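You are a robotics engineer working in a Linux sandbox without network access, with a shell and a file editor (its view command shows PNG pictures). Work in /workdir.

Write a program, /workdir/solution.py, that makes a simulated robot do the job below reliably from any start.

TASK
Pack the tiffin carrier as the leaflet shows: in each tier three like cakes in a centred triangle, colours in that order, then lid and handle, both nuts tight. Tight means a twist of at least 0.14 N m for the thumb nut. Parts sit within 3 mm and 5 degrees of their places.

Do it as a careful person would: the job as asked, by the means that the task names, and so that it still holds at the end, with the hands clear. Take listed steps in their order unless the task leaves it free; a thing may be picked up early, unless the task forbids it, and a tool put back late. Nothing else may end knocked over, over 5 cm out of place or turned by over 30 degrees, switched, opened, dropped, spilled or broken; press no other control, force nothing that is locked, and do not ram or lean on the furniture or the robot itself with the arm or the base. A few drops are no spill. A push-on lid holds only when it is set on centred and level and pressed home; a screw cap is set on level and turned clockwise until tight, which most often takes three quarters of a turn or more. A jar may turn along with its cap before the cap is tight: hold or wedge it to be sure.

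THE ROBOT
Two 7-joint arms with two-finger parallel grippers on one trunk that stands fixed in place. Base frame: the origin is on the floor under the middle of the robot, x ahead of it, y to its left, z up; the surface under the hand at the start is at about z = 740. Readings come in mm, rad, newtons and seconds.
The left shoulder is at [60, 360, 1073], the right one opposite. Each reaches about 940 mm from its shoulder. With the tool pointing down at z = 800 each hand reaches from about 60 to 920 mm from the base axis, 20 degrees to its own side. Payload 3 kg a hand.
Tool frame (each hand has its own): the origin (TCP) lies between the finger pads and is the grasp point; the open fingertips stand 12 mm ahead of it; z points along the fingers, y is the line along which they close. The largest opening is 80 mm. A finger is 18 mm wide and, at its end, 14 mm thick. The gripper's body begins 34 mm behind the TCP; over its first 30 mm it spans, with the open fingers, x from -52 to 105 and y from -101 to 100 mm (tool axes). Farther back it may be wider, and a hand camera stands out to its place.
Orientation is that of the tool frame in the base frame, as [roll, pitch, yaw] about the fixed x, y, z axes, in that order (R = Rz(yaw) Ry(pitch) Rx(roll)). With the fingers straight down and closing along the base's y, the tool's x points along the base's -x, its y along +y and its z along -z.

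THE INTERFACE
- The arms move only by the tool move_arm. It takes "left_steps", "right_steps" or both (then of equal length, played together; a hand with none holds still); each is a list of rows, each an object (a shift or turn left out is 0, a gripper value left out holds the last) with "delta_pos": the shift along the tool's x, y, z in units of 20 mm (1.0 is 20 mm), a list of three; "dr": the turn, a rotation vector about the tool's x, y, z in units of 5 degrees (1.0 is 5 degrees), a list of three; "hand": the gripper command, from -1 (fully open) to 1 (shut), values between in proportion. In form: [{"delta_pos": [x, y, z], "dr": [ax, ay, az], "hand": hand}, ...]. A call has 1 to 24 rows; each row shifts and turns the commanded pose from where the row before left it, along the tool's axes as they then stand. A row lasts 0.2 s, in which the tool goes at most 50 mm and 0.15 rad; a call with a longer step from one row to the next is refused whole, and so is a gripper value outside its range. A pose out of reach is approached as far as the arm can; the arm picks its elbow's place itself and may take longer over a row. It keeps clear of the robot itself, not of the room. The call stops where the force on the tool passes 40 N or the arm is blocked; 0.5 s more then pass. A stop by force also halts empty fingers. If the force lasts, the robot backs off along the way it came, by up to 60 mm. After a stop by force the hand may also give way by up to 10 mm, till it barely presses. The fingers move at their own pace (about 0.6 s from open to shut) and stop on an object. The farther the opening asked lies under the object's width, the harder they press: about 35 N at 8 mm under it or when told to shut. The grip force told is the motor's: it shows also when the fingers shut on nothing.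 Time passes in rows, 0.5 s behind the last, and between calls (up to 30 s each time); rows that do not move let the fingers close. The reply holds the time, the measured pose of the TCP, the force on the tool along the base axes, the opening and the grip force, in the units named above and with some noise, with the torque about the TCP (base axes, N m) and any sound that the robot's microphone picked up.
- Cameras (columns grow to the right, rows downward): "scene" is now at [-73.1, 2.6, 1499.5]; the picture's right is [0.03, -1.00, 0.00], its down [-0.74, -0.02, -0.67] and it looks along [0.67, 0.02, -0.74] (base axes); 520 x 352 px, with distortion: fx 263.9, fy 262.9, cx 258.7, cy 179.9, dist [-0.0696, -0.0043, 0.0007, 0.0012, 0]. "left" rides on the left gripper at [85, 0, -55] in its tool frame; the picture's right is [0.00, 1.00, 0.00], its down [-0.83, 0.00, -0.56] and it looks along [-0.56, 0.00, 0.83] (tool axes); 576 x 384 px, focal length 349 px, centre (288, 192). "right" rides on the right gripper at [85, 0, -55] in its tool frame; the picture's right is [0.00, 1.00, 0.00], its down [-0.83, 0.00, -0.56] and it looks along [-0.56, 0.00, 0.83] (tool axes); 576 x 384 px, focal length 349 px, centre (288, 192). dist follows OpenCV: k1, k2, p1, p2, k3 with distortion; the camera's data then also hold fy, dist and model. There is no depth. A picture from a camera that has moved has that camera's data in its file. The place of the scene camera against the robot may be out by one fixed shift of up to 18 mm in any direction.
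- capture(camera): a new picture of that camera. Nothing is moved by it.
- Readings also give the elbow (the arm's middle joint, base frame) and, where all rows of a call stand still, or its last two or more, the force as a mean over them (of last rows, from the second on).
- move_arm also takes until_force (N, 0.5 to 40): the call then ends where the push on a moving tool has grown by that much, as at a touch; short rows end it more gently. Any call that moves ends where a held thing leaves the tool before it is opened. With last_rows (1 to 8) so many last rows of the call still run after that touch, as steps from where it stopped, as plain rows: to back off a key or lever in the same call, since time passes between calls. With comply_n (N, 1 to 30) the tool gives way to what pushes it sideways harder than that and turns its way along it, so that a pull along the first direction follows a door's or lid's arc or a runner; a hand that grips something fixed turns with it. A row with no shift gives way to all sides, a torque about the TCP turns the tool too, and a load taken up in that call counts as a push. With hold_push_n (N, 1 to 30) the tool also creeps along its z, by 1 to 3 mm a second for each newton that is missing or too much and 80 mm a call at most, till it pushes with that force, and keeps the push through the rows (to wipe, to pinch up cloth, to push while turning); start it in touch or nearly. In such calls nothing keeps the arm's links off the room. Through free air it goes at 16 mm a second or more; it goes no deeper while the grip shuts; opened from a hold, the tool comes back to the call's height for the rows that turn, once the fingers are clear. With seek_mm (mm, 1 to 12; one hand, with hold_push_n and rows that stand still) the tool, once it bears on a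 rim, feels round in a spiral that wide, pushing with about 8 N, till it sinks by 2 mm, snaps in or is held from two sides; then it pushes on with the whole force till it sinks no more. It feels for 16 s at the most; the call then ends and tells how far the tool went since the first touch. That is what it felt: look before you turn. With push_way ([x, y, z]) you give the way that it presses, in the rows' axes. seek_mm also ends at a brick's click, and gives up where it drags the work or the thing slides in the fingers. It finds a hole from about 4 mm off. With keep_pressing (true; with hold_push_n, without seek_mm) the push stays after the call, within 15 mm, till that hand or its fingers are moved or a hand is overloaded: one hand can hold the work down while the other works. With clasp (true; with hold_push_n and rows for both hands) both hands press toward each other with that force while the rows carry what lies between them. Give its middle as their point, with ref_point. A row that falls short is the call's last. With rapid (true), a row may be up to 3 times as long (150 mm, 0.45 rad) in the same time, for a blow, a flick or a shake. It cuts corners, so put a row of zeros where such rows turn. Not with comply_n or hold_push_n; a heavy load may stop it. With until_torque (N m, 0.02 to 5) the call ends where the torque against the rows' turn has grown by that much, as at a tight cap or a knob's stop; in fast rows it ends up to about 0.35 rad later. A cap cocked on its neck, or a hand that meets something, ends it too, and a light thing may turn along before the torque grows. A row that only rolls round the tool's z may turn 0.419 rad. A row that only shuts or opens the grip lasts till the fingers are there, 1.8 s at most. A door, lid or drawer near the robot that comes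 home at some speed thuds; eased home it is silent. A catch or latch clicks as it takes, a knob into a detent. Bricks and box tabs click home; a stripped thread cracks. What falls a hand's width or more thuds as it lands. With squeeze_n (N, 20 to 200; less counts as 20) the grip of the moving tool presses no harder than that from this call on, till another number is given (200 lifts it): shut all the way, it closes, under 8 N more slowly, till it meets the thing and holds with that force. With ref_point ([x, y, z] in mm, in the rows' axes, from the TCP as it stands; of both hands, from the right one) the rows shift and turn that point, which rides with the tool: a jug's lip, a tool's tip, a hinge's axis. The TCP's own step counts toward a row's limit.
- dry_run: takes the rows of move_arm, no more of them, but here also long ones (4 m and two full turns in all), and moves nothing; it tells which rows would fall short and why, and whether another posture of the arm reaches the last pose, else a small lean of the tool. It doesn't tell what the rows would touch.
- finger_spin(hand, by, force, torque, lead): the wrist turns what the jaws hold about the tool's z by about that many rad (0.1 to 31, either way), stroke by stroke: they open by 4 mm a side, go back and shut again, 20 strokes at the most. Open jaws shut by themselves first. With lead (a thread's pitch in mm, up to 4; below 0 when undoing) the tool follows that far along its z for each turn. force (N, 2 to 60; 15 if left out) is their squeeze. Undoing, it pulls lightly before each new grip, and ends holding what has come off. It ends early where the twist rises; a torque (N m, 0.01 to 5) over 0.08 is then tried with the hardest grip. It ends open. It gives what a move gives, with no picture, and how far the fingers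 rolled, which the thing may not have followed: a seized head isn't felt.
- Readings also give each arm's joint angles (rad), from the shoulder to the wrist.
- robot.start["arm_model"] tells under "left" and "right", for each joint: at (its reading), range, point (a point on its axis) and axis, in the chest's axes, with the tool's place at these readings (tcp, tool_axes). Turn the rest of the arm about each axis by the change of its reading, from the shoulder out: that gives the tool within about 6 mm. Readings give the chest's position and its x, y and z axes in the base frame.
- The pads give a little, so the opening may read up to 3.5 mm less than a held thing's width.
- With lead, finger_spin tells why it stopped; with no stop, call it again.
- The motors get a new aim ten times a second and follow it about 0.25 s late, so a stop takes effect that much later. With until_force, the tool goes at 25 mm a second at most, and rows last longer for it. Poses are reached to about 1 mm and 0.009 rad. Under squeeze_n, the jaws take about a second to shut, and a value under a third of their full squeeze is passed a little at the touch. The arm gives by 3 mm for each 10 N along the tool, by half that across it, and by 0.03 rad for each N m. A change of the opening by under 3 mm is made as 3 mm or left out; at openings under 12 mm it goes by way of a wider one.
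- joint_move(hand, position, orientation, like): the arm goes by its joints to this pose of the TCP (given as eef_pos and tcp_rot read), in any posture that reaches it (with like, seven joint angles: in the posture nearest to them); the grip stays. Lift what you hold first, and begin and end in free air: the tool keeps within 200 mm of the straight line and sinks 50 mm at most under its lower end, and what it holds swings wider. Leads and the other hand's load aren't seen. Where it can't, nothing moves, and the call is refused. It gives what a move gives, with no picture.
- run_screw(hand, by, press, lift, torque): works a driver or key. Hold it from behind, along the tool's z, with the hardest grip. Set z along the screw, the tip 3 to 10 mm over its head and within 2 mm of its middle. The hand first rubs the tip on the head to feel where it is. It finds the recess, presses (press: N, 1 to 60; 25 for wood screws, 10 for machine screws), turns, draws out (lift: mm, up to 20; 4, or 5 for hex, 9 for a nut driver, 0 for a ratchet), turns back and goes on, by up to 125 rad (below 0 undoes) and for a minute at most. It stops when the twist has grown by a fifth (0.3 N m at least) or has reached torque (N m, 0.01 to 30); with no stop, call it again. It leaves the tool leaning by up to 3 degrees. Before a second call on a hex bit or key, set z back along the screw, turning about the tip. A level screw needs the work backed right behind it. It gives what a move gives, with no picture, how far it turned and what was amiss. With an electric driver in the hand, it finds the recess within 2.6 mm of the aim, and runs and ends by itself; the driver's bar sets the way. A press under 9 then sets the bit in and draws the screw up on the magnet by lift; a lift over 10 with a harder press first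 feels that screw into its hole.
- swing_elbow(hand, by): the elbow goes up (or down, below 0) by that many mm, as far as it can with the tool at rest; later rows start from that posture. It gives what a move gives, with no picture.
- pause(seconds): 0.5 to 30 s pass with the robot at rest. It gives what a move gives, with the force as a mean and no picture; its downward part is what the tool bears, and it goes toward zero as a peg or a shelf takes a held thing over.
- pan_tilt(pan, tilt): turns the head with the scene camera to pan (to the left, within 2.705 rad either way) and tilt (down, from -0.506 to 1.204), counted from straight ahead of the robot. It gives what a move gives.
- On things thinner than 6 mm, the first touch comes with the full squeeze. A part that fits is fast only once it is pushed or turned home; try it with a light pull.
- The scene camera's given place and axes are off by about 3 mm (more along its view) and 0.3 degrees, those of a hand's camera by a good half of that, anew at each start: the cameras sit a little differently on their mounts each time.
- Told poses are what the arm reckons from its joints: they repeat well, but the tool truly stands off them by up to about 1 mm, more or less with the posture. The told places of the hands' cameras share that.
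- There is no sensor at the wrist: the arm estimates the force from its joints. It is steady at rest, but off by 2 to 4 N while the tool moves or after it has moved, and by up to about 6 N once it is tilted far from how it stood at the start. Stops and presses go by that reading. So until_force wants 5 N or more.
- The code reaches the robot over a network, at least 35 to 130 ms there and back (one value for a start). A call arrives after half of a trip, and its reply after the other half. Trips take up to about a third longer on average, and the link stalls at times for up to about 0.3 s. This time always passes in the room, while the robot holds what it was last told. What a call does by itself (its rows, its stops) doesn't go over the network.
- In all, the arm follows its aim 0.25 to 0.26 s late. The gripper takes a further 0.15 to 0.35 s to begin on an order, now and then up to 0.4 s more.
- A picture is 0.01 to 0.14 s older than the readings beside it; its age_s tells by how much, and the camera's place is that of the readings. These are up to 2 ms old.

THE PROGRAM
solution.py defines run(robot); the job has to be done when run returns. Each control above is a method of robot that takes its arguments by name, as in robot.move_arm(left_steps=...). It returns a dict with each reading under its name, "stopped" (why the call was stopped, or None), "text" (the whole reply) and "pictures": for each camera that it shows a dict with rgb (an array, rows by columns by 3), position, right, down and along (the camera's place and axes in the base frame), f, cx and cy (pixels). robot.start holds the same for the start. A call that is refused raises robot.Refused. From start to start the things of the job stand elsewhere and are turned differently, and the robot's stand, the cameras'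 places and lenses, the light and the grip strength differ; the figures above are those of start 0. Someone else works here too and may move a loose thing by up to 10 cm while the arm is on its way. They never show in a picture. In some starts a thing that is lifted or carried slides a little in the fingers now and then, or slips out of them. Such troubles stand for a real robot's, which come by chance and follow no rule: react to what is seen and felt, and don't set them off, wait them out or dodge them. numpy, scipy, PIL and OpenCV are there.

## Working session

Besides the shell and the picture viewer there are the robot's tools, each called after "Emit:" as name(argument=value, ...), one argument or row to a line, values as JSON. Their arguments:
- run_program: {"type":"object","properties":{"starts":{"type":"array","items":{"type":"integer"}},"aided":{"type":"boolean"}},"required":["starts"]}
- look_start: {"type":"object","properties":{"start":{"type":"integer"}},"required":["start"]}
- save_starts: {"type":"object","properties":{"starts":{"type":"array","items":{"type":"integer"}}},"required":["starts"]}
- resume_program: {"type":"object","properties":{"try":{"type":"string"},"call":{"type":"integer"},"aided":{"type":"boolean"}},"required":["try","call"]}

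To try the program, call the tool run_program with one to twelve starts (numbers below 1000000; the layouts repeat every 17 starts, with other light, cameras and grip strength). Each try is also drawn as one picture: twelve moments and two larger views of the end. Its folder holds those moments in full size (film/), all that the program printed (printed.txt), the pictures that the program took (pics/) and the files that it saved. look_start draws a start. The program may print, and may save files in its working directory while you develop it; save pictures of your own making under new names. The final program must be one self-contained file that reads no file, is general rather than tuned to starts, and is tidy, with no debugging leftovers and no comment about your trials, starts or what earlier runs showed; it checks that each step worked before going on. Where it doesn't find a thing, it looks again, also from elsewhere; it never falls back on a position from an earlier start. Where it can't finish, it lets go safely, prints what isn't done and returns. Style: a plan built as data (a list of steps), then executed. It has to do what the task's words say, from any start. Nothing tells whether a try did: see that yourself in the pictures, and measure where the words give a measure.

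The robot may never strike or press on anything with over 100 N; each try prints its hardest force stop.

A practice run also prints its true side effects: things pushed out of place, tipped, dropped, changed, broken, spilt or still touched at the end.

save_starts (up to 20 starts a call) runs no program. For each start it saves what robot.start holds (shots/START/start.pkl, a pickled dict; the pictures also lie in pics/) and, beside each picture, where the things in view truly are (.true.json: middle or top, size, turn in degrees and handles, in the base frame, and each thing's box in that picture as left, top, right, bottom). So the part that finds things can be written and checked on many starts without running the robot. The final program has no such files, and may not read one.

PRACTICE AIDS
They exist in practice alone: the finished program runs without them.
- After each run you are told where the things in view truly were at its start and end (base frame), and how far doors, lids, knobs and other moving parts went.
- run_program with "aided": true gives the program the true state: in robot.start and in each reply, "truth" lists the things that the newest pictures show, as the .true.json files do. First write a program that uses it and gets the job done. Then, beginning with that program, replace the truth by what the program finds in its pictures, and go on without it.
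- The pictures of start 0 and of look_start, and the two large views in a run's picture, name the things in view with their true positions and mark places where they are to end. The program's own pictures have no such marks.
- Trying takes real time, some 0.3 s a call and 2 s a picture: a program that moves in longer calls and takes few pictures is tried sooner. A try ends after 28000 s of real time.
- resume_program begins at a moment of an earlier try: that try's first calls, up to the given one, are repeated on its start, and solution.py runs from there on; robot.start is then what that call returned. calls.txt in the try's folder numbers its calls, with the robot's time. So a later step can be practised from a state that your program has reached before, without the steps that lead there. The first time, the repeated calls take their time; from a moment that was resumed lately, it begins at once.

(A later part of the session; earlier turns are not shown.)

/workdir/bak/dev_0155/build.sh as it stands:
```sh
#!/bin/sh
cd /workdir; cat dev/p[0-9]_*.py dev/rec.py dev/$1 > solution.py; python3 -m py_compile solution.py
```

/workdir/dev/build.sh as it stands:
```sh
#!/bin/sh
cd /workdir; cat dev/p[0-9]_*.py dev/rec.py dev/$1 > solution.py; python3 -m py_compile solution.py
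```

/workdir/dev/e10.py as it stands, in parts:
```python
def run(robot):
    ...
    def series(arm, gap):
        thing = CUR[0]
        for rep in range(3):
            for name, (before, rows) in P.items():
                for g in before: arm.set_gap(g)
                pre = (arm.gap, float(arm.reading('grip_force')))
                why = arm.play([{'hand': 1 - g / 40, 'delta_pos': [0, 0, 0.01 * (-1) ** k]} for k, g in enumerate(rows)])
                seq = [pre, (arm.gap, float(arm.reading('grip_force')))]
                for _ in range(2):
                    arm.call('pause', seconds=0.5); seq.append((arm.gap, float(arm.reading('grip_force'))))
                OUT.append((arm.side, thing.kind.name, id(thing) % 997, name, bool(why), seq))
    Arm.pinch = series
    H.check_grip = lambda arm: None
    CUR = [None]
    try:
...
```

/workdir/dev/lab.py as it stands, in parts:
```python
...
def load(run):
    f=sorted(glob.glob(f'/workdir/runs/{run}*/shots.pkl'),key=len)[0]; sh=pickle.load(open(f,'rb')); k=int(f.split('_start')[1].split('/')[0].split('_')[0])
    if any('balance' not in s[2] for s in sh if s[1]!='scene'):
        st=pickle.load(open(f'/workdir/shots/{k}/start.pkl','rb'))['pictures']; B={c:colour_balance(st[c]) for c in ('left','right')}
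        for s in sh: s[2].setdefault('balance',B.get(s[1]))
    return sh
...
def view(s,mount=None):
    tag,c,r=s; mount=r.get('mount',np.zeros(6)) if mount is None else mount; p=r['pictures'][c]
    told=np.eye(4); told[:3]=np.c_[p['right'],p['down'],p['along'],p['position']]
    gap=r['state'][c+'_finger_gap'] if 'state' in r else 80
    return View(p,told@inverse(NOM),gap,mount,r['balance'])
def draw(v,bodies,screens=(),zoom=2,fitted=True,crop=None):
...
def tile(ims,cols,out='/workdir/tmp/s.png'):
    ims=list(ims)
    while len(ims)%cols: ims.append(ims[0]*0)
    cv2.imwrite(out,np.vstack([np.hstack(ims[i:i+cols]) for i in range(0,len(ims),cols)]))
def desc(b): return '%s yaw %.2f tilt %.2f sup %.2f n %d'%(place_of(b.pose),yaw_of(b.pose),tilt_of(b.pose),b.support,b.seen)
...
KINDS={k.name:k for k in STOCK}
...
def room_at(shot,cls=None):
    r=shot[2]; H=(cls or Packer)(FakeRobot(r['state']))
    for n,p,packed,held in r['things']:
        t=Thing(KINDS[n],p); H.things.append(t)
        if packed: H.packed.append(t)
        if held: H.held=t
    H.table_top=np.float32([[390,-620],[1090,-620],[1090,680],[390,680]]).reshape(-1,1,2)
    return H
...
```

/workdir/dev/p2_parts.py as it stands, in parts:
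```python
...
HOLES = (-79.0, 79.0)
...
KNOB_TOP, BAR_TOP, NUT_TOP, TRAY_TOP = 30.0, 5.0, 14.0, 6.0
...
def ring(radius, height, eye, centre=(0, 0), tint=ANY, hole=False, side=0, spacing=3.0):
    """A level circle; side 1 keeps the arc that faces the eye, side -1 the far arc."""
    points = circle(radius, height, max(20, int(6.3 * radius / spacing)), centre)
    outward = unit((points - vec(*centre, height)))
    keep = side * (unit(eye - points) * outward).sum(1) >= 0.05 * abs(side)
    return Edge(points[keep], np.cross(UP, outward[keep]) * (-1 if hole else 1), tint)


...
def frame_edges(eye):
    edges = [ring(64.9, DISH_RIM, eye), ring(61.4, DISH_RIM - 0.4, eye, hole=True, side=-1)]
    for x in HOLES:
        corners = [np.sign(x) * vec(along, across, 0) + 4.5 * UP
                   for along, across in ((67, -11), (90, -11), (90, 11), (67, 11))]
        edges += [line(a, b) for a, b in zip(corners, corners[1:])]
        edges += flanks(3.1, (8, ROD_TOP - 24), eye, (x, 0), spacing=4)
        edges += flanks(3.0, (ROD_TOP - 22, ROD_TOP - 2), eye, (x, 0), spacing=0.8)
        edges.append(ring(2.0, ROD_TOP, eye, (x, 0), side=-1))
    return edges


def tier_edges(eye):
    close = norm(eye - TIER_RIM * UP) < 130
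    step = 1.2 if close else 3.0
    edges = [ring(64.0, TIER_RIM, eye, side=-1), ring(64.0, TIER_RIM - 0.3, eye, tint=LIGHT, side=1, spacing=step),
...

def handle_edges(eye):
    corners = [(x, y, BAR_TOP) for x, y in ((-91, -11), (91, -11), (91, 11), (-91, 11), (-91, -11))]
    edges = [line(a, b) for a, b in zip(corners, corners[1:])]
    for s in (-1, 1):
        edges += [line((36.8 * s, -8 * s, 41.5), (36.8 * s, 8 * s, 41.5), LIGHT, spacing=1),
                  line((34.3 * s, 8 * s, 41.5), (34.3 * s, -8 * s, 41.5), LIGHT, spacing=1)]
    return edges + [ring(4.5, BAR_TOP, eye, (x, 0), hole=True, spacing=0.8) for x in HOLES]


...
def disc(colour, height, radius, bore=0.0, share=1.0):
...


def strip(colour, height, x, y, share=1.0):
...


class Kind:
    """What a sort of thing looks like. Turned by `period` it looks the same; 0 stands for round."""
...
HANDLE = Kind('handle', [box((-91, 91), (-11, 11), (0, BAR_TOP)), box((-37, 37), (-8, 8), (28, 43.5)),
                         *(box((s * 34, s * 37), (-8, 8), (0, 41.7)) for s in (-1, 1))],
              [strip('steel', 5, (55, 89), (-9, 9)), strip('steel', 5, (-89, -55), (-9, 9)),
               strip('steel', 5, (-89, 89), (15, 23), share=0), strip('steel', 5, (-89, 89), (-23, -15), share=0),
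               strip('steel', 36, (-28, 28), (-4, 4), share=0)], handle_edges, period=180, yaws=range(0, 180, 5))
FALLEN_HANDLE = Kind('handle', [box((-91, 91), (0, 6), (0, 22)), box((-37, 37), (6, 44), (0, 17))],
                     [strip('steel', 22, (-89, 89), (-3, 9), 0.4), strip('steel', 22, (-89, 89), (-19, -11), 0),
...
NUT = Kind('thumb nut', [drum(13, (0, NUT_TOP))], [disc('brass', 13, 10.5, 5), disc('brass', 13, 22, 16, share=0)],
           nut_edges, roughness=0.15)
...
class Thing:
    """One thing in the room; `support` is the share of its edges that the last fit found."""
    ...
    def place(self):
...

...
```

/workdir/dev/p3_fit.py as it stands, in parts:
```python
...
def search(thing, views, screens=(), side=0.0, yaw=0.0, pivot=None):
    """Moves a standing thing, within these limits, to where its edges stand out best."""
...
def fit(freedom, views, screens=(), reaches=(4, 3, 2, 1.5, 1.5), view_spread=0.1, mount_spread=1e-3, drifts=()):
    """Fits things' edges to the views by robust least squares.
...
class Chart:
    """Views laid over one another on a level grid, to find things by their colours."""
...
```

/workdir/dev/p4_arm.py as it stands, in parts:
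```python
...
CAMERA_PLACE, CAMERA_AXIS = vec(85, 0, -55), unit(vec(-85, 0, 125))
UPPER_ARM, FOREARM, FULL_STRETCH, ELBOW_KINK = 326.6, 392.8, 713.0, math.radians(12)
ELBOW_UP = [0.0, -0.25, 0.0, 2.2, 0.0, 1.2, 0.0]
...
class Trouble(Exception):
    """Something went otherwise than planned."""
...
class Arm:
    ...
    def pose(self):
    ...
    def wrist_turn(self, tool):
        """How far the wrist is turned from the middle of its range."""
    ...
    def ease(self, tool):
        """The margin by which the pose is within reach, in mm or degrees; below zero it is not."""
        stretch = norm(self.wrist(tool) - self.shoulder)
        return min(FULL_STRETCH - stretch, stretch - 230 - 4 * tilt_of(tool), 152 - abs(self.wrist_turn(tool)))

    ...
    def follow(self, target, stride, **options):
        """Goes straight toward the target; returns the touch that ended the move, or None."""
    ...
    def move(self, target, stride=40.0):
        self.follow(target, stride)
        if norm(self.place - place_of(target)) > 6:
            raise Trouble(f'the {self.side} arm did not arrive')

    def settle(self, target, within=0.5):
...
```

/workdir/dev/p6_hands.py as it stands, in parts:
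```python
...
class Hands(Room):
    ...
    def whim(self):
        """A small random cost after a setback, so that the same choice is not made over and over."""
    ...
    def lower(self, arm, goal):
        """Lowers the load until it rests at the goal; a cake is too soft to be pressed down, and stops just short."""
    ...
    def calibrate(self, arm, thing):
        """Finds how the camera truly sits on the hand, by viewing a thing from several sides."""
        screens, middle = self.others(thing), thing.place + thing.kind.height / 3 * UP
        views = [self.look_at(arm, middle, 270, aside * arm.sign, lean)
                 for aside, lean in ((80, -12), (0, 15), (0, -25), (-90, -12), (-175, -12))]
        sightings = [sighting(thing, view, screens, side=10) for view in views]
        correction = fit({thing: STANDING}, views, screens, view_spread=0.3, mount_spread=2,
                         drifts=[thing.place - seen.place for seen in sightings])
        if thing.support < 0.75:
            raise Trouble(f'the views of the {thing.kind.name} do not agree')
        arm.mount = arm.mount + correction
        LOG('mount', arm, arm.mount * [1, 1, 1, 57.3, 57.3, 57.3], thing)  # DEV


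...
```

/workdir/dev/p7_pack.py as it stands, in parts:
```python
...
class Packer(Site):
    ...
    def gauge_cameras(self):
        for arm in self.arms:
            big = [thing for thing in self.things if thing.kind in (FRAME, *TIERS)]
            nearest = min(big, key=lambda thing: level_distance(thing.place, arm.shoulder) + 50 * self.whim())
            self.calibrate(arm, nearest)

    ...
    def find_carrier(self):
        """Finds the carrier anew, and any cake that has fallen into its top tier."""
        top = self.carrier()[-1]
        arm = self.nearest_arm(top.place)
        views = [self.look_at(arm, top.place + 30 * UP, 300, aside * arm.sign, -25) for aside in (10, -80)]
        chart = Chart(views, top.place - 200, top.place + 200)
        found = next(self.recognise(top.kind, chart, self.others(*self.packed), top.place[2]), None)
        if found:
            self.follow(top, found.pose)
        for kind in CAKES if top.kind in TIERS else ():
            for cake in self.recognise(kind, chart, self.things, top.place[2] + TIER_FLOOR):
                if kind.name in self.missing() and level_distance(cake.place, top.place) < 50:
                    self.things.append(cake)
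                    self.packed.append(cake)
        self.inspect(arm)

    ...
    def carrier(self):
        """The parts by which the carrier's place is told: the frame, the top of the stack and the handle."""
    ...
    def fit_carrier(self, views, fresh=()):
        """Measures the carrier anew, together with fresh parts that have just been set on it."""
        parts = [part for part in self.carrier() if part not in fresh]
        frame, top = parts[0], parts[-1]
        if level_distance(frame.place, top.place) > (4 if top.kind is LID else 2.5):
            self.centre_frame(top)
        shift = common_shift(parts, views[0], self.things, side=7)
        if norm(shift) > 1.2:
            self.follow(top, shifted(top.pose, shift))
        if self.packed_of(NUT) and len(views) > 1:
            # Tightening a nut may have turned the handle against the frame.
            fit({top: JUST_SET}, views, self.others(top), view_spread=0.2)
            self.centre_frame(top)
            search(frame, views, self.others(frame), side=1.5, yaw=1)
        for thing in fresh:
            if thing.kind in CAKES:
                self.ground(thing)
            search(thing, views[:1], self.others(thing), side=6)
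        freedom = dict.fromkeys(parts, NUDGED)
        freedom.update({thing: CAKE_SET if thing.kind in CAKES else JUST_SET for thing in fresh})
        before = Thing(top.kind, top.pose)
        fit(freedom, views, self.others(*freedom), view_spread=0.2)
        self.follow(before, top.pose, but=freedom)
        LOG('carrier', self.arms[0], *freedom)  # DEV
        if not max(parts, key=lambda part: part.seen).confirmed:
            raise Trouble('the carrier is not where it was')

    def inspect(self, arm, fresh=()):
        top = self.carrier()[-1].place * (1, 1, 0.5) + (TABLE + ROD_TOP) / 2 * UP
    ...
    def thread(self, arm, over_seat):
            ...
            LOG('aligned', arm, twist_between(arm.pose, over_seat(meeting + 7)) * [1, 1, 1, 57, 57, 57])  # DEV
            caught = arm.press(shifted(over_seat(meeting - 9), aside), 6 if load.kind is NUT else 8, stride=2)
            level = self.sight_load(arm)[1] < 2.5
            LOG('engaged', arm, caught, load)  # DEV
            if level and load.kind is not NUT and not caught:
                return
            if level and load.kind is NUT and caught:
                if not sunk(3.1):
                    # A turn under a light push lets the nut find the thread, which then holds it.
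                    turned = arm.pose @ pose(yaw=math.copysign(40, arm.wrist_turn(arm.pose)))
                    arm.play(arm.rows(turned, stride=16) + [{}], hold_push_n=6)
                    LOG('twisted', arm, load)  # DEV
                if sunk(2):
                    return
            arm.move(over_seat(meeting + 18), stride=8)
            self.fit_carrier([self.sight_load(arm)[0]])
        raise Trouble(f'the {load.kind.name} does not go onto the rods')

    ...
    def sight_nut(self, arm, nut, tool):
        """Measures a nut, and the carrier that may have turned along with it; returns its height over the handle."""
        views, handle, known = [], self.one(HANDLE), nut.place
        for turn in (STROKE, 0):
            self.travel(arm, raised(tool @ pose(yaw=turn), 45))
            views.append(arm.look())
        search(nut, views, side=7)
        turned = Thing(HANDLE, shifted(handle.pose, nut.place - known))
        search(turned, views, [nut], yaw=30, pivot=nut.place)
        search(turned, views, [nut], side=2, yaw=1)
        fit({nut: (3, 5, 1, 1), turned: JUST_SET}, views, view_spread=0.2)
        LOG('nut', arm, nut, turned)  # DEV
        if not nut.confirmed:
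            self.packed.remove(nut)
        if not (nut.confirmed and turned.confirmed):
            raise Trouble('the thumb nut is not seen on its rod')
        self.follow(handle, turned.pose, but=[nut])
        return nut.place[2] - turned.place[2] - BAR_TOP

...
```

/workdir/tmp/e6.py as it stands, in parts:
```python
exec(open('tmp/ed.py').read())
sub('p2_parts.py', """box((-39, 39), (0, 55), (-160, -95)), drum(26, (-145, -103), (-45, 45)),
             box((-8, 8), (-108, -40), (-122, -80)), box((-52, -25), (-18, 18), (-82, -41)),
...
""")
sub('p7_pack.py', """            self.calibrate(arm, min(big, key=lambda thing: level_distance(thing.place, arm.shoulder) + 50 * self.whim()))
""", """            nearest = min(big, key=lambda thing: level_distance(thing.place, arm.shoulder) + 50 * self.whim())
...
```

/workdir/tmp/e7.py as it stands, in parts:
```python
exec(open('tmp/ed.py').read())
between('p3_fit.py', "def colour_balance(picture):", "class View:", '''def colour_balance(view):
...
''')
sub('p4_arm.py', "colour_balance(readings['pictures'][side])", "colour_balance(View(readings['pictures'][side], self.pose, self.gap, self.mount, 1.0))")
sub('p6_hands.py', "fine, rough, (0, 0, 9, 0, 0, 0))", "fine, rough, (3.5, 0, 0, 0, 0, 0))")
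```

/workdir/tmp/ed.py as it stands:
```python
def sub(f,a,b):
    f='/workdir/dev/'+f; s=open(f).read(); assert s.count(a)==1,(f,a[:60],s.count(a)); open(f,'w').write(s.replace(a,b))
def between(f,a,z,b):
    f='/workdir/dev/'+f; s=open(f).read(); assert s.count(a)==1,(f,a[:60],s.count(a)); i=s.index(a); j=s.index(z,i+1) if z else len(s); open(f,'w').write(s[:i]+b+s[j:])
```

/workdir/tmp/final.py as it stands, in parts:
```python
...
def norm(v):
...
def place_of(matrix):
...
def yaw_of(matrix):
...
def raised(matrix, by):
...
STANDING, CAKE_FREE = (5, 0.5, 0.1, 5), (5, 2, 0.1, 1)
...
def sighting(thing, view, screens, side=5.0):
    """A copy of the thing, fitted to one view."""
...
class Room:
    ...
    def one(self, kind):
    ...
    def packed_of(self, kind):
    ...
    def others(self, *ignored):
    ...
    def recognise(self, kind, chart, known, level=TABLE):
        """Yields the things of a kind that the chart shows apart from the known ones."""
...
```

```bash
cd /workdir && grep -h -A1 " mount " runs/078*/notes.txt | grep -o "[a-z]* [a-z]* \[[^]]*\] yaw.*\|frame \[.*" | awk '{print $1,$2,$NF}' | sed 's/\[[0-9.]*//' | sort | uniq | awk '{printf "%s; ", $0}'; echo; grep -n TROUBLE runs/078_start265/notes.txt | head -3; cat > tmp/t126.py <<'E'
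exec(open('/workdir/dev/lab.py').read())
def cal(sh,last,name,show=None):
    R=room_at(sh[last-4]); thing=R.one(KINDS[name]); screens=R.others(thing); views=[view(s) for s in sh[last-4:last+1]]
    S=[sighting(thing,v,screens,side=10) for v in views]
    c=fit({thing:STANDING},views,screens,view_spread=0.3,mount_spread=2,drifts=[thing.place-s.place for s in S])
    print(last,name,'sup %.2f'%thing.support,'ratio %.2f'%(thing.seen/sum(s.seen for s in S)),[round(s.support,2) for s in S],c*[1,1,1,57.3,57.3,57.3],desc(thing))
    if show is not None: show+= [draw(v,[thing],screens,zoom=2,crop=340) for v in views]
if __name__=='__main__':
    ims=[]
    for run in ('078_start265','078_start277'):
        sh=load(run); cal(sh,12,'cream tier',ims); cal(sh,25,'cream tier')
    tile(ims,5)
E
python3 tmp/t126.py
```

```text
cream tier 0.79/1585; cream tier 0.95/1919; cream tier 0.96/1954; cream tier 0.98/1975; cream tier 0.98/1981; cream tier 0.98/1986; cream tier 0.98/1997; frame  0.91/2333; frame  0.92/2507; frame  0.92/2510; frame  0.93/2341; frame  0.93/2418; frame  0.94/2375; frame  0.94/2493; frame  0.95/2342; frame  0.95/2359; frame  0.95/2489; frame  0.95/2511; frame  0.96/2390; frame  0.96/2410; frame  0.96/2420; frame  0.96/2435; frame  0.96/2436; frame  0.96/2458; frame  0.96/2464; frame  0.96/2473; frame  0.96/2478; frame  0.96/2558; frame  0.96/2569; frame  0.97/2241; frame  0.97/2392; frame  0.97/2435; frame  0.97/2541; frame  0.97/2572; frame  0.97/2574; frame  0.97/2581; green tier 0.98/1978; green tier 0.99/2006; pink tier 0.98/1987; pink tier 0.98/1995; pink tier 0.98/1996; pink tier 0.99/1987; pink tier 0.99/2011; pink tier 0.99/2016; 
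1:TROUBLE 54.1 the views of the cream tier do not agree
2:TROUBLE 113.5 the views of the cream tier do not agree
3:TROUBLE 179.9 the views of the cream tier do not agree
12 cream tier sup 0.71 ratio 1.05 [np.float64(0.66), np.float64(0.72), np.float64(0.73), np.float64(0.61), np.float64(0.68)] [-1.91  1.43 -1.91 -0.02 -0.23  0.  ] [617.42 415.54 739.91] yaw -8.21 tilt 0.09 sup 0.71 n 1431
25 cream tier sup 0.70 ratio 1.04 [np.float64(0.64), np.float64(0.72), np.float64(0.76), np.float64(0.61), np.float64(0.64)] [-1.87  1.56 -1.79  0.   -0.24  0.01] [617.48 415.48 739.96] yaw -8.21 tilt 0.11 sup 0.70 n 1412
12 cream tier sup 0.55 ratio 0.95 [np.float64(0.62), np.float64(0.54), np.float64(0.54), np.float64(0.61), np.float64(0.57)] [-3.8  -0.81 -1.89 -0.27  0.25  0.08] [607.4  536.39 739.76] yaw 7.84 tilt 0.04 sup 0.55 n 1103
25 cream tier sup 0.56 ratio 0.97 [np.float64(0.61), np.float64(0.57), np.float64(0.57), np.float64(0.61), np.float64(0.53)] [-2.04  0.16 -1.85 -0.19  0.28  0.03] [604.99 536.42 739.57] yaw 7.33 tilt 0.06 sup 0.56 n 1127
```

View /workdir/tmp/s.png

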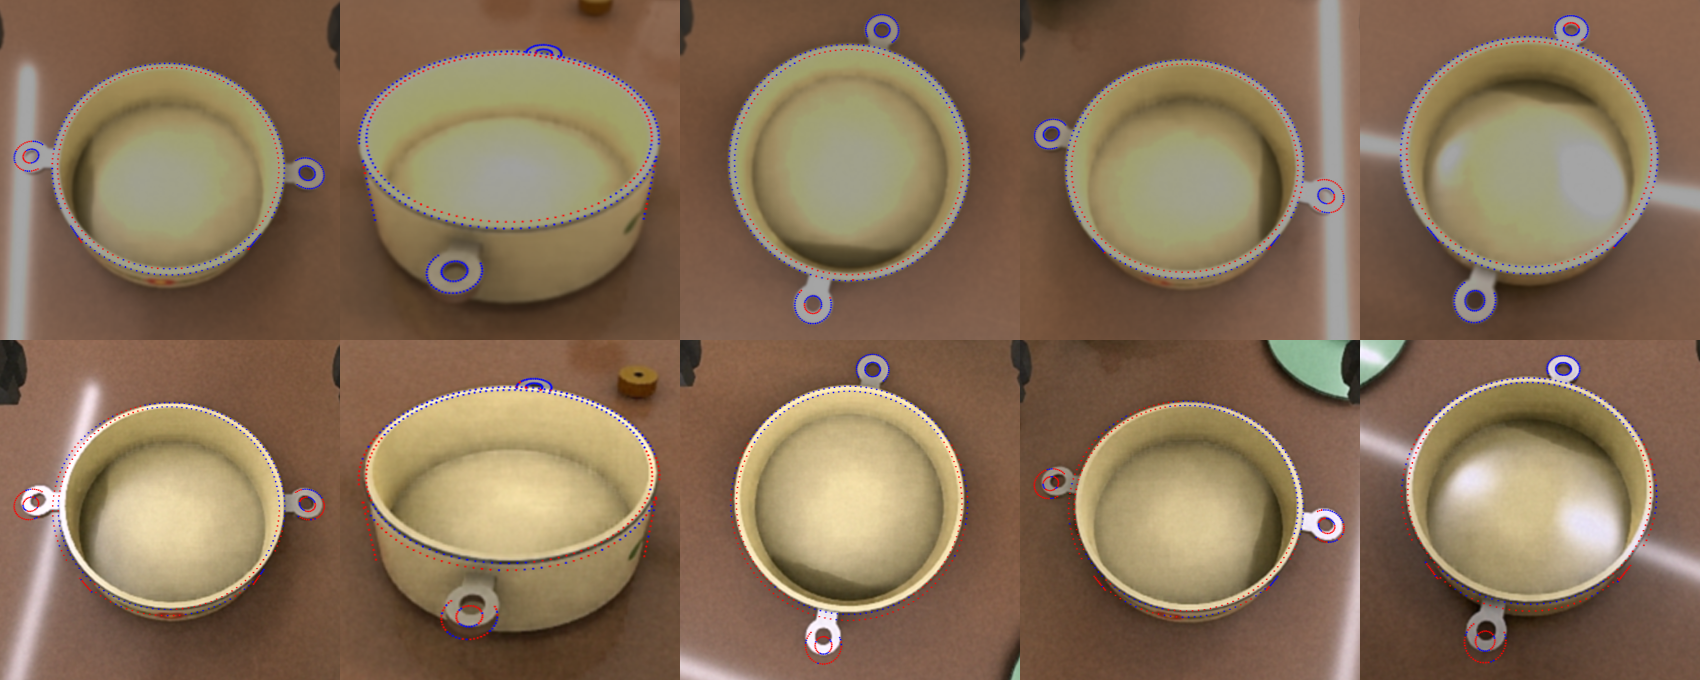

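```bash
cd /workdir && grep -A1 " mount " runs/078_start277/notes.txt | cut -c1-200; python3 - <<'E'
import glob,re,numpy as np
np.set_printoptions(suppress=True,precision=2,linewidth=170)
M={}
for f in sorted(glob.glob('/workdir/runs/0[4-9]*/notes.txt')):
    k=int(re.search(r'start(\d+)',f).group(1))
    for l in open(f):
        m=re.search(r' ([lr]) mount .*\[([^\]]*)\]$',l.strip())
        if m: M[k,m.group(1)]=np.array(m.group(2).split(),float)
K=list(M); A=np.array([M[k] for k in K]); ax=np.array([-85,0,125])/np.hypot(85,125); al=A[:,:3]@ax
print(len(A),A.mean(0),A.std(0),'along',al.mean(),al.std(),'across',(A[:,:3]@[ax[2],0,-ax[0]]).std())
for i in np.argsort(-np.abs(al))[:10]: print(K[i],A[i],al[i].round(1))
E
cat runs/078_start277/pics/000_left.json; cat runs/078_start243/pics/000_left.json
```

```text
[64] 311s l mount gap 80.2 grip 0.0 Fz 0.2 [ 1.15  0.2  -6.02 -0.17  0.33  0.07]
        cream tier [606.76 536.32 738.85] yaw 7.5  tilt 0.1 sup 0.79/1585
[69] 333s r mount gap 80.2 grip 0.1 Fz 0.2 [-1.38 -0.56 -0.62  0.01 -0.01  0.08]
        pink tier [ 828.96 -245.13  739.75] yaw 114.1  tilt 0.0 sup 0.99/2011
--
[82] 488s l mount gap 80.2 grip 0.0 Fz 0.6 [ 3.32  0.91 -7.42  0.15  0.06 -0.16]
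        frame [611.47 120.74 740.24] yaw 4.3  tilt 0.0 sup 0.97/2581
[87] 514s r mount gap 80.2 grip 0.1 Fz 0.3 [-1.67 -0.41 -1.55  0.    0.13  0.1 ]
        frame [610.9  120.91 740.26] yaw 4.3  tilt 0.0 sup 0.97/2574
134 [ 0.14  0.18 -0.79 -0.    0.07  0.01] [1.45 0.97 1.96 0.11 0.09 0.16] along -0.7298996363475969 2.2083484150094113 across 1.0456008904027219
(277, 'l') [ 3.32  0.91 -7.42  0.15  0.06 -0.16] -8.0
(246, 'r') [ 3.84 -0.71 -5.41  0.09 -0.04  0.06] -6.6
(108, 'r') [ 3.77 -0.84 -4.07 -0.19  0.13 -0.03] -5.5
(298, 'r') [ 1.21 -0.36 -5.76 -0.12  0.16  0.06] -5.4
(31, 'r') [ 0.86 -0.17 -5.99  0.16  0.22  0.03] -5.4
(119, 'l') [ 2.71  0.01 -4.27  0.11  0.15 -0.2 ] -5.1
(281, 'l') [ 2.65  0.99 -3.97  0.07  0.13  0.12] -4.8
(272, 'r') [ 2.93 -2.51 -3.66 -0.04 -0.05 -0.14] -4.7
(130, 'l') [-0.01  2.01 -5.33  0.03  0.01  0.17] -4.4
(129, 'r') [-3.74 -0.88  2.36 -0.04  0.04  0.17] 4.1
{"position": [321.4, 316.5, 1056.0], "right": [-0.0004, 1.0, -0.0003], "down": [0.8272, 0.0004, 0.5619], "along": [0.5619, -0.0001, -0.8272], "f": 348.6, "cx": 288.0, "cy": 192.0, "age_s": 0.032}{"position": [299.1, 352.3, 1105.3], "right": [0.0005, 1.0, -0.0011], "down": [0.8274, 0.0002, 0.5616], "along": [0.5616, -0.0012, -0.8274], "f": 348.6, "cx": 288.0, "cy": 192.0, "age_s": 0.053}
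```

```bash
cd /workdir && n=$(grep -n "TROUBLE" runs/078_start272/notes.txt | head -1 | cut -d: -f1); sed -n "$((n-6)),$((n+4))p" runs/078_start272/notes.txt | cut -c1-230; t=$(grep TROUBLE runs/078_start272/notes.txt | head -1 | cut -d' ' -f2); grep -n -B7 -A3 " $t " runs/078_start272/log.txt | cut -c1-300
```

```text
        frame [642.9  100.17 740.25] yaw 88.4  tilt 0.0 sup 0.94/2375
[27] 174s r mount gap 80.0 grip 0.0 Fz 0.3 [ 2.9  -2.39 -3.36 -0.03 -0.06 -0.09]
        frame [642.78 101.83 740.42] yaw 88.6  tilt 0.0 sup 0.96/2558
[27] 174s l fill gap 80.0 grip 0.1 Fz 0.6 green tier
        []
        0
TROUBLE 184.1 the right arm did not arrive
[40] 262s l mount gap 80.0 grip 0.1 Fz 0.6 [-0.74  0.29 -1.55  0.03 -0.01 -0.32]
        frame [642.97 100.15 740.42] yaw 88.5  tilt 0.0 sup 0.93/2341
[45] 323s r mount gap 80.0 grip 0.2 Fz -0.1 [ 2.93 -2.51 -3.66 -0.04 -0.05 -0.14]
        frame [642.78 101.9  740.61] yaw 88.6  tilt 0.0 sup 0.97/2572
45-[25] 156.2 r move_arm n17   -> [ 451.6 -521.5 1110.7] h 0.2 t 0.1 F [-0.2  1.3  0.2] M [-0.01  0.08  0.28] gap 80.0 grip 0.0  <right joints allow a turn about the tool's z of: [3.316, -3.316]>
46-[25] 160.9 r move_arm n20   -> [662.   76.6 979.4] h -231.6 t 12.0 F [ 1.2 -0.3  1.5] M [0.16 0.21 0.03] gap 80.0 grip 0.0  <right joints allow a turn about the tool's z of: [3.491, -2.443]>
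47-[26] 165.9 r move_arm n20   -> [ 449.6 -518.8 1111.1] h 0.1 t 0.2 F [1.6 1.1 0.1] M [0.05 0.54 0.14] gap 80.0 grip 0.0  <right joints allow a turn about the tool's z of: [3.316, -3.316]>
48-[26] 169.9 r move_arm n16   -> [ 568.2 -180.5 1040.1] h -246.3 t 6.6 F [ 0.7 -1.3  1.1] M [0.26 0.25 0.02] gap 80.0 grip 0.1  <right joints allow a turn about the tool's z of: [3.491, -2.094]>
49-[26] 173.5 r move_arm n15   -> [671.1 116.4 979.4] h -146.6 t 12.2 F [1.5 0.6 0.2] M [-0.14  0.43  0.22] gap 80.0 grip 0.0  <right joints allow a turn about the tool's z of: [5.061, -1.047]>
50-[26] 174.5 r move_arm n2   -> [668.6 116.7 978. ] h -146.7 t 12.2 F [ 2.1 -0.1  0.3] M [0.09 0.4  0.17] gap 80.0 grip 0.0  <right joints allow a turn about the tool's z of: [5.061, -1.047]>
51-[27] 180.3 r move_arm n16   -> [ 553.9 -211.9 1048.7] h -257.2 t 6.1 F [ 1.7  1.6 -1.3] M [-0.09  0.48  0.06] gap 80.0 grip 0.1  <right joints allow a turn about the tool's z of: [4.189, -2.094]>
52:[27] 184.1 r move_arm n16   -> [ 445.9 -518.8 1114.6] h -0.4 t 0.2 F [-0.6  2.2  0.3] M [-0.13  0.23  0.15] gap 80.0 grip 0.2  <right joints allow a turn about the tool's z of: [3.491, -3.316]>
53-[27] 185.2 l move_arm n2 [80.0]  -> [ 449.2  518.9 1110.6] h 0.2 t 0.1 F [-0.5 -0.3  1.3] M [-0.06 -0.07  0.19] gap 80.0 grip 0.2  <left joints allow a turn about the tool's z of: [3.142, -3.316]>
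54-[27] 186.6 l move_arm n4   -> [ 470.2  450.5 1104.9] h -0.0 t 18.0 F [ 0.9 -0.1  0.7] M [-0.01 -0.03 -0.07] gap 80.0 grip 0.0  <left joints allow a turn about the tool's z of: [3.316, -3.316]>
55-[28] 189.0 l move_arm n7   -> [ 699.5  449.6 1104.7] h -0.3 t 8.1 F [-0.3  0.9 -0.6] M [ 0.04 -0.24  0.02] gap 80.0 grip 0.0  <left joints allow a turn about the tool's z of: [4.014, -2.094]>
```

```bash
cd /workdir && python3 - <<'E'
exec(open('tmp/ed.py').read())
sub('p4_arm.py',"""        self.follow(target, stride)
        if norm(self.place - place_of(target)) > 6:
            raise Trouble(f'the {self.side} arm did not arrive')
""","""        for _ in range(2):
            self.follow(target, stride)
            if norm(self.place - place_of(target)) < 6:
                return
        raise Trouble(f'the {self.side} arm did not arrive')
""")
sub('p7_pack.py',"""                    # A turn under a light push lets the nut find the thread, which then holds it.
                    turned = arm.pose @ pose(yaw=math.copysign(40, arm.wrist_turn(arm.pose)))
""","""                    # A clockwise turn under a light push lets the nut find the thread, which then holds it.
                    turned = arm.pose @ pose(yaw=np.clip(WRIST_RANGE + arm.wrist_turn(arm.pose), 5, 40))
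""")
sub('p4_arm.py',"152 - abs(self.wrist_turn(tool)))","WRIST_RANGE - abs(self.wrist_turn(tool)))")
sub('p4_arm.py',"""UPPER_ARM, FOREARM, FULL_STRETCH, ELBOW_KINK = 326.6, 392.8, 713.0, math.radians(12)""","""UPPER_ARM, FOREARM, FULL_STRETCH, WRIST_RANGE, ELBOW_KINK = 326.6, 392.8, 713.0, 152.0, math.radians(12)""")
sub('p7_pack.py',"yaw=30, pivot=nut.place","yaw=40, pivot=nut.place")
sub('p7_pack.py',"+ 50 * self.whim())","+ 100 * self.whim())")
between('p6_hands.py',"        sightings = [sighting(thing, view, screens, side=10)","        arm.mount = arm.mount + correction","""        # A camera that is off along its line of sight shows the thing as if it stood higher or lower.
        guesses = [Thing(thing.kind, raised(thing.pose, rise)) for rise in (0, -6, 6)]
        sightings = [max((sighting(guess, view, screens, side=10) for guess in guesses), key=lambda found: found.seen)
                     for view in views]
        correction = fit({thing: STANDING}, views, screens, view_spread=0.3, mount_spread=2,
                         drifts=[thing.place - found.place for found in sightings])
        if not thing.confirmed or thing.seen < 0.85 * sum(found.seen for found in sightings):
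            raise Trouble(f'the views of the {thing.kind.name} do not agree')
""")
E
cat > tmp/t126.py <<'E'
exec(open('/workdir/dev/lab.py').read())
import re,time
class FakeArm:
    sign=1
def cal(sh,last,name,extra=0):
    R=room_at(sh[last-4]); thing=R.one(KINDS[name]); arm=FakeArm(); arm.mount=sh[last][2]['mount']+np.r_[extra*CAMERA_AXIS,0,0,0]
    V=iter([view(s,arm.mount) for s in sh[last-4:last+1]]); R.look_at=lambda *a:next(V)
    got=[]; old=globals()['sighting']
    def spy(*a,**k): got.append(old(*a,**k)); return got[-1]
    globals()['sighting']=spy; t=time.time()
    try: R.calibrate(arm,thing); ok='ok'
    except Trouble: ok='FAIL'
    globals()['sighting']=old
    print(last,name,extra,ok,'sup %.2f'%thing.support,'ratio %.2f'%(thing.seen/np.array([g.seen for g in got]).reshape(5,3).max(1).sum()),arm.mount*[1,1,1,57.3,57.3,57.3],thing.place,'%.0fs'%(time.time()-t),flush=True)
if __name__=='__main__':
    for run in ('078_start265','078_start277'):
        sh=load(run); cal(sh,12,'cream tier'); cal(sh,25,'cream tier')
    sh=load('078_start277'); cal(sh,82,'frame');  cal(sh,82,'frame',6); cal(sh,82,'frame',-12); cal(sh,69,'pink tier',-10); cal(sh,69,'pink tier',8)
E
python3 tmp/t126.py
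```

```text
12 cream tier 0 ok sup 0.71 ratio 0.97 [-1.92  1.44 -1.93 -0.02 -0.22  0.  ] [617.42 415.54 739.91] 4s
25 cream tier 0 ok sup 0.70 ratio 0.96 [-1.88  1.57 -1.81  0.   -0.24  0.01] [617.48 415.49 739.96] 3s
12 cream tier 0 ok sup 0.99 ratio 1.00 [ 3.41  1.3  -6.36  0.13 -0.04 -0.05] [607.24 536.57 739.61] 3s
25 cream tier 0 ok sup 0.98 ratio 1.00 [ 3.39  1.36 -6.52  0.14 -0.05 -0.03] [607.14 536.56 739.7 ] 3s
82 frame 0 ok sup 0.97 ratio 1.01 [ 3.32  0.91 -7.42  0.15  0.06 -0.16] [611.46 120.74 740.24] 3s
82 frame 6 ok sup 0.97 ratio 1.00 [ 3.26  0.9  -7.15  0.15  0.05 -0.16] [611.48 120.73 740.02] 3s
82 frame -12 ok sup 0.97 ratio 1.04 [ 3.43  0.93 -7.96  0.16  0.06 -0.16] [611.44 120.74 740.68] 3s
69 pink tier -10 ok sup 0.99 ratio 1.00 [-1.35 -0.56 -1.15  0.01  0.01  0.08] [ 828.92 -245.13  740.16] 3s
69 pink tier 8 ok sup 0.99 ratio 1.00 [-1.41 -0.57 -0.21  0.01 -0.02  0.08] [ 828.99 -245.13  739.42] 4s
```

```bash
cd /workdir && python3 - <<'E'
exec(open('tmp/ed.py').read())
sub('p2_parts.py',"""def handle_edges(eye):
    corners""","""def bar_edges(eye):
    corners""")
sub('p2_parts.py',"""    return edges + [ring(4.5, BAR_TOP, eye, (x, 0), hole=True, spacing=0.8) for x in HOLES]
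""","""    return edges


def handle_edges(eye):
    return bar_edges(eye) + [ring(4.5, BAR_TOP, eye, (x, 0), hole=True, spacing=0.8) for x in HOLES]
""")
sub('p2_parts.py',"""FALLEN_HANDLE = Kind(""","""FITTED_HANDLE = Kind('handle', HANDLE.shape,
                     [disc('mint', -20, 60, 30, share=0.7), strip('mint', 36, (-28, 28), (-5, 5), share=0),
                      *(strip('steel', 5, (s * 42, s * 64), (-9, 9)) for s in (-1, 1))],
                     bar_edges, period=180, yaws=range(0, 180, 5))
FALLEN_HANDLE = Kind(""")
sub('p7_pack.py',"""        found = next(self.recognise(top.kind, chart, self.others(*self.packed), top.place[2]), None)
""","""        top_kind = FITTED_HANDLE if top.kind is HANDLE else top.kind
        found = next(self.recognise(top_kind, chart, self.others(*self.packed), top.place[2]), None)
""")
E
cat > tmp/t127.py <<'E'
exec(open('/workdir/dev/lab.py').read())
import re
def test(run,idx):
    sh=load(run)
    for i in idx:
        R=room_at(sh[i]); top=R.carrier()[-1]; V=[view(s) for s in sh[i:i+2]]
        chart=Chart(V,top.place-200,top.place+200)
        f=next(R.recognise(FITTED_HANDLE,chart,R.others(*R.packed),top.place[2]),None)
        print(run,i,len(R.packed_of(NUT)),'was',top.place,'%.1f'%yaw_of(top.pose),'->',f and (desc(f),round(f.likeness,2)),flush=True)
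if __name__=='__main__':
    test('078_start139',[189,201,213])
    for f in sorted(glob.glob('/workdir/runs/078*/notes.txt')):
        L=re.split(r'\n(?=\[|TROUBLE)',open(f).read())
        I=[int(l.split(']')[0][1:])-1 for l,p in zip(L[1:],L) if ' carrier ' in l and 'handle' in l and ' sight ' not in p]
        test(f.split('/')[-2],I[:3:2])
E
python3 tmp/t127.py
```

```text
078_start139 189 2 was [661.15  80.51 904.3 ] -126.5 -> ('[622.53  99.5  904.3 ] yaw 85.22 tilt 0.01 sup 0.81 n 370', np.float32(1.0))
078_start139 201 2 was [655.04  73.74 905.32] -125.9 -> ('[622.47  99.66 905.32] yaw 85.08 tilt 0.02 sup 0.83 n 375', np.float32(0.97))
078_start139 213 2 was [651.12  78.02 905.86] -125.5 -> ('[622.52  99.66 905.86] yaw 85.13 tilt 0.01 sup 0.82 n 374', np.float32(0.97))
078_start139 161 0 was [662.01  78.76 904.56] -125.7 -> ('[662.02  78.68 904.56] yaw 54.04 tilt 0.05 sup 0.96 n 432', np.float32(0.87))
078_start139 173 1 was [662.66  80.62 903.72] -126.6 -> ('[661.11  80.91 903.72] yaw 53.55 tilt 0.01 sup 0.87 n 385', np.float32(0.83))
078_start212 127 0 was [648.37 -10.97 904.48] -91.4 -> ('[648.75  -5.73 904.48] yaw 88.40 tilt 0.01 sup 0.68 n 304', np.float32(0.93))
078_start212 139 1 was [649.82  -9.49 903.84] -92.6 -> ('[649.23  -8.63 903.84] yaw 87.88 tilt 0.01 sup 0.91 n 405', np.float32(0.84))
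078_start243 123 0 was [652.58 122.29 904.75] 0.1 -> ('[661.46 122.28 904.75] yaw -0.04 tilt 0.02 sup 0.61 n 272', np.float32(0.91))
078_start243 139 0 was [652.13 122.59 904.19] 0.0 -> ('[652.43 122.39 904.19] yaw -0.02 tilt 0.03 sup 0.95 n 426', np.float32(0.91))
078_start246 128 0 was [648.71 -11.42 904.41] -91.1 -> ('[648.63  -4.42 904.41] yaw 89.13 tilt 0.01 sup 0.62 n 279', np.float32(0.97))
078_start246 140 1 was [649.13  -9.31 903.69] -92.0 -> ('[648.43 -10.24 903.69] yaw 88.53 tilt 0.03 sup 0.89 n 400', np.float32(0.87))
078_start254 160 0 was [582.64  39.15 904.55] -87.1 -> ('[581.77  39.55 904.55] yaw 93.04 tilt 0.02 sup 0.98 n 437', np.float32(0.95))
078_start254 172 1 was [581.24  38.77 903.91] -87.2 -> ('[581.05  39.86 903.91] yaw 92.33 tilt 0.02 sup 0.89 n 397', np.float32(0.92))
078_start256 128 0 was [628.9   88.74 904.48] -77.0 -> ('[630.18  88.93 904.48] yaw 103.12 tilt 0.01 sup 0.94 n 423', np.float32(0.95))
078_start256 140 1 was [629.26  90.17 903.96] -77.8 -> ('[629.    90.58 903.96] yaw 102.70 tilt 0.05 sup 0.87 n 389', np.float32(0.79))
078_start272 160 0 was [642.84  99.63 904.1 ] -91.6 -> ('[642.31  93.42 904.1 ] yaw 88.14 tilt 0.00 sup 0.63 n 308', np.float32(0.93))
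078_start272 175 1 was [642.18 100.46 903.66] -92.3 -> ('[642.06 102.33 903.66] yaw 88.00 tilt 0.04 sup 0.90 n 402', np.float32(0.92))
078_start277 189 0 was [611.48 120.85 904.83] -175.6 -> ('[611.62 120.59 904.83] yaw 3.82 tilt 0.01 sup 0.91 n 407', np.float32(0.88))
078_start277 214 1 was [613.54 121.49 904.03] -176.2 -> ('[613.95 121.37 904.03] yaw 3.82 tilt 0.01 sup 0.84 n 377', np.float32(0.87))
078_start281 158 0 was [599.64 145.82 904.39] -86.7 -> ('[599.93 146.   904.39] yaw 93.62 tilt 0.03 sup 0.97 n 436', np.float32(0.96))
078_start281 176 1 was [600.13 147.27 904.26] -87.7 -> ('[600.21 147.34 904.26] yaw 92.44 tilt 0.03 sup 0.89 n 397', np.float32(0.92))
078_start284 161 0 was [654.72  74.83 904.39] -162.5 -> ('[653.83  74.5  904.39] yaw 17.54 tilt 0.06 sup 0.92 n 411', np.float32(0.87))
078_start284 176 1 was [653.58  75.97 903.59] -162.1 -> ('[653.12  74.41 903.59] yaw 17.77 tilt 0.04 sup 0.88 n 389', np.float32(0.77))
078_start298 144 0 was [614.55 120.55 904.09] -48.1 -> ('[613.55 120.31 904.09] yaw 132.31 tilt 0.09 sup 0.98 n 439', np.float32(0.96))
078_start298 162 1 was [613.46 119.78 903.57] -48.5 -> ('[613.27 120.07 903.57] yaw 131.47 tilt 0.02 sup 0.87 n 429', np.float32(0.8))
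```

```bash
cd /workdir && python3 - <<'E'
exec(open('tmp/ed.py').read())
between('p2_parts.py',"FITTED_HANDLE = Kind(","FALLEN_HANDLE = Kind(","""FITTED_HANDLE = Kind('handle', HANDLE.shape,
                     [disc('mint', -22, 64, 45, share=0.9), disc('mint', -23, 74, 67, share=0),
                      strip('mint', 36, (-28, 28), (-5, 5), share=0),
                      *(strip('steel', 5, (s * 42, s * 64), (-9, 9), 0.8) for s in (-1, 1))],
                     bar_edges, period=180, yaws=range(0, 180, 5))
""")
E
python3 tmp/t127.py
```

```text
078_start139 189 2 was [661.15  80.51 904.3 ] -126.5 -> ('[622.54  99.5  904.3 ] yaw 85.22 tilt 0.01 sup 0.81 n 369', np.float32(0.87))
078_start139 201 2 was [655.04  73.74 905.32] -125.9 -> ('[622.52  99.66 905.32] yaw 85.07 tilt 0.02 sup 0.83 n 375', np.float32(0.93))
078_start139 213 2 was [651.12  78.02 905.86] -125.5 -> ('[621.1   99.86 905.86] yaw 83.61 tilt 0.00 sup 0.62 n 281', np.float32(0.86))
078_start139 161 0 was [662.01  78.76 904.56] -125.7 -> ('[662.02  78.68 904.56] yaw 54.04 tilt 0.05 sup 0.96 n 432', np.float32(0.86))
078_start139 173 1 was [662.66  80.62 903.72] -126.6 -> ('[661.1   80.91 903.72] yaw 53.55 tilt 0.01 sup 0.88 n 388', np.float32(0.87))
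078_start212 127 0 was [648.37 -10.97 904.48] -91.4 -> ('[648.75 -10.35 904.48] yaw 88.40 tilt 0.02 sup 0.98 n 438', np.float32(0.85))
078_start212 139 1 was [649.82  -9.49 903.84] -92.6 -> ('[649.23  -8.63 903.84] yaw 87.88 tilt 0.01 sup 0.91 n 405', np.float32(0.83))
078_start243 123 0 was [652.58 122.29 904.75] 0.1 -> ('[652.12 122.28 904.75] yaw -0.02 tilt 0.05 sup 0.96 n 431', np.float32(0.89))
078_start243 139 0 was [652.13 122.59 904.19] 0.0 -> ('[652.41 122.39 904.19] yaw -0.02 tilt 0.04 sup 0.95 n 427', np.float32(0.88))
078_start246 128 0 was [648.71 -11.42 904.41] -91.1 -> ('[648.65 -11.59 904.41] yaw 89.12 tilt 0.04 sup 0.97 n 434', np.float32(0.89))
078_start246 140 1 was [649.13  -9.31 903.69] -92.0 -> ('[648.43 -10.23 903.69] yaw 88.53 tilt 0.03 sup 0.89 n 400', np.float32(0.85))
078_start254 160 0 was [582.64  39.15 904.55] -87.1 -> ('[581.79  39.57 904.55] yaw 93.04 tilt 0.02 sup 0.98 n 437', np.float32(0.91))
078_start254 172 1 was [581.24  38.77 903.91] -87.2 -> ('[581.05  39.86 903.91] yaw 92.33 tilt 0.02 sup 0.89 n 398', np.float32(0.89))
078_start256 128 0 was [628.9   88.74 904.48] -77.0 -> ('[630.2   88.93 904.48] yaw 103.12 tilt 0.01 sup 0.94 n 423', np.float32(0.91))
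078_start256 140 1 was [629.26  90.17 903.96] -77.8 -> ('[629.    90.58 903.96] yaw 102.70 tilt 0.05 sup 0.87 n 389', np.float32(0.85))
078_start272 160 0 was [642.84  99.63 904.1 ] -91.6 -> ('[642.63  99.64 904.1 ] yaw 88.15 tilt 0.04 sup 0.95 n 466', np.float32(0.92))
078_start272 175 1 was [642.18 100.46 903.66] -92.3 -> ('[642.06 102.33 903.66] yaw 88.00 tilt 0.04 sup 0.90 n 402', np.float32(0.89))
078_start277 189 0 was [611.48 120.85 904.83] -175.6 -> ('[611.62 120.59 904.83] yaw 3.82 tilt 0.01 sup 0.91 n 407', np.float32(0.86))
078_start277 214 1 was [613.54 121.49 904.03] -176.2 -> ('[613.96 121.37 904.03] yaw 3.82 tilt 0.01 sup 0.84 n 377', np.float32(0.85))
078_start281 158 0 was [599.64 145.82 904.39] -86.7 -> ('[599.93 146.   904.39] yaw 93.62 tilt 0.03 sup 0.97 n 436', np.float32(0.93))
078_start281 176 1 was [600.13 147.27 904.26] -87.7 -> ('[600.21 147.34 904.26] yaw 92.44 tilt 0.03 sup 0.89 n 397', np.float32(0.94))
078_start284 161 0 was [654.72  74.83 904.39] -162.5 -> ('[653.83  74.5  904.39] yaw 17.54 tilt 0.06 sup 0.92 n 411', np.float32(0.92))
078_start284 176 1 was [653.58  75.97 903.59] -162.1 -> ('[653.09  74.44 903.59] yaw 17.77 tilt 0.04 sup 0.88 n 389', np.float32(0.91))
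078_start298 144 0 was [614.55 120.55 904.09] -48.1 -> ('[613.55 120.31 904.09] yaw 132.32 tilt 0.10 sup 0.98 n 439', np.float32(0.82))
078_start298 162 1 was [613.46 119.78 903.57] -48.5 -> ('[613.27 120.07 903.57] yaw 131.47 tilt 0.02 sup 0.87 n 429', np.float32(0.85))
```

```bash
cd /workdir && python3 - <<'E'
exec(open('tmp/ed.py').read())
sub('p7_pack.py',"""        frame, top = parts[0], parts[-1]
""","""        frame, top, known = parts[0], parts[-1], {thing: thing.pose for thing in self.packed}
""")
sub('p7_pack.py',"""        if not max(parts, key=lambda part: part.seen).confirmed:
""","""        if not max(parts, key=lambda part: part.seen).confirmed:
            for thing, where in known.items():
                thing.pose = where
""")
E
cat dev/mkresume.py; python3 dev/mkresume.py 078_start139 180 12 12 r; sh dev/build.sh resume.py; tail -c 900 dev/resume.py
```

```text
"""python3 dev/mkresume.py RUN SHOT FIRST_STEP LAST_STEP [recover]: wrapper that restores the believed state."""
exec(open('/workdir/dev/lab.py').read())
sh=load(sys.argv[1]); i=int(sys.argv[2]); r=sh[i][2]
H=room_at(sh[0]); H.read_survey([view(s) for s in sh[:8]])
last={s[1]:s[2] for s in sh[:i+1]}
things=[(n,np.round(p,4).tolist(),bool(k)) for n,p,k,h in r['things']]
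open('/workdir/dev/resume.py','w').write(f'''

def run(robot):
    robot.start.setdefault('chest position', [0, 0, 1073])
    robot.start['pictures'] = {{c: robot.capture(camera=c)['pictures'][c] for c in ('left', 'right')}}
    H = Packer(robot); ROOM.append(H)
    K = {{k.name: k for k in STOCK}}
    for n, p, k in {things}:
        H.things.append(Thing(K[n], np.array(p)))
        if k: H.packed.append(H.things[-1])
    H.table_top = np.float32({H.table_top.tolist()})
    for arm, m, b in zip(H.arms, {[last[c]['mount'].tolist() for c in ('left','right')]}, {[last[c]['balance'].tolist() for c in ('left','right')]}):
        arm.mount, arm.balance = np.array(m), np.array(b)
    if H.packed: H.site = Thing(CARRIER, H.packed[0].pose)
    try:
        if {len(sys.argv)>5}: print(carry_out(H, Step('recover', Packer.recover)))
        for step in PLAN[{sys.argv[3]}:{sys.argv[4]}] + [LAST_STEP]:
            ok = carry_out(H, step); print(step.name, ok)
            if not ok: break
    finally: save()
''')
692.0]], [[976.0, 742.0]], [[496.0, 742.0]], [[494.0, 740.0]], [[494.0, -538.0]], [[496.0, -540.0]], [[522.0, -542.0]]])
    for arm, m, b in zip(H.arms, [[2.3284378293535664, -0.03911338786503288, -3.2233201692852425, -0.004187206014364021, -0.000790644168045092, 0.003947685532000752], [-0.5077038799883015, -0.9464526888328292, -1.9334865703077648, 0.0017463557313452545, 0.002581842349515581, -0.0031094562429943382]], [[0.7858502389329551, 0.9266299040804511, 1.0004666671207296], [1.0977863423950616, 1.0378506625530564, 1.0239925539002992]]):
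        arm.mount, arm.balance = np.array(m), np.array(b)
    if H.packed: H.site = Thing(CARRIER, H.packed[0].pose)
    try:
        if True: print(carry_out(H, Step('recover', Packer.recover)))
        for step in PLAN[12:12] + [LAST_STEP]:
            ok = carry_out(H, step); print(step.name, ok)
            if not ok: break
    finally: save()
```

```bash
cd /workdir && python3 dev/mkresume.py 078_start139 180 12 13 r; sh dev/build.sh resume.py; grep -n "203[0-9]\.\|2029" runs/078_start139/calls.txt | cut -c1-150
```

```text
1036:1036 2029.0 s move_arm
1037:1037 2029.0 s capture
1038:1038 2033.0 s move_arm
1039:1039 2033.1 s capture
1040:1040 2037.0 s move_arm
1041:1041 2038.3 s move_arm
1042:1042 2039.7 s move_arm
1043:1043 2039.8 s capture
```

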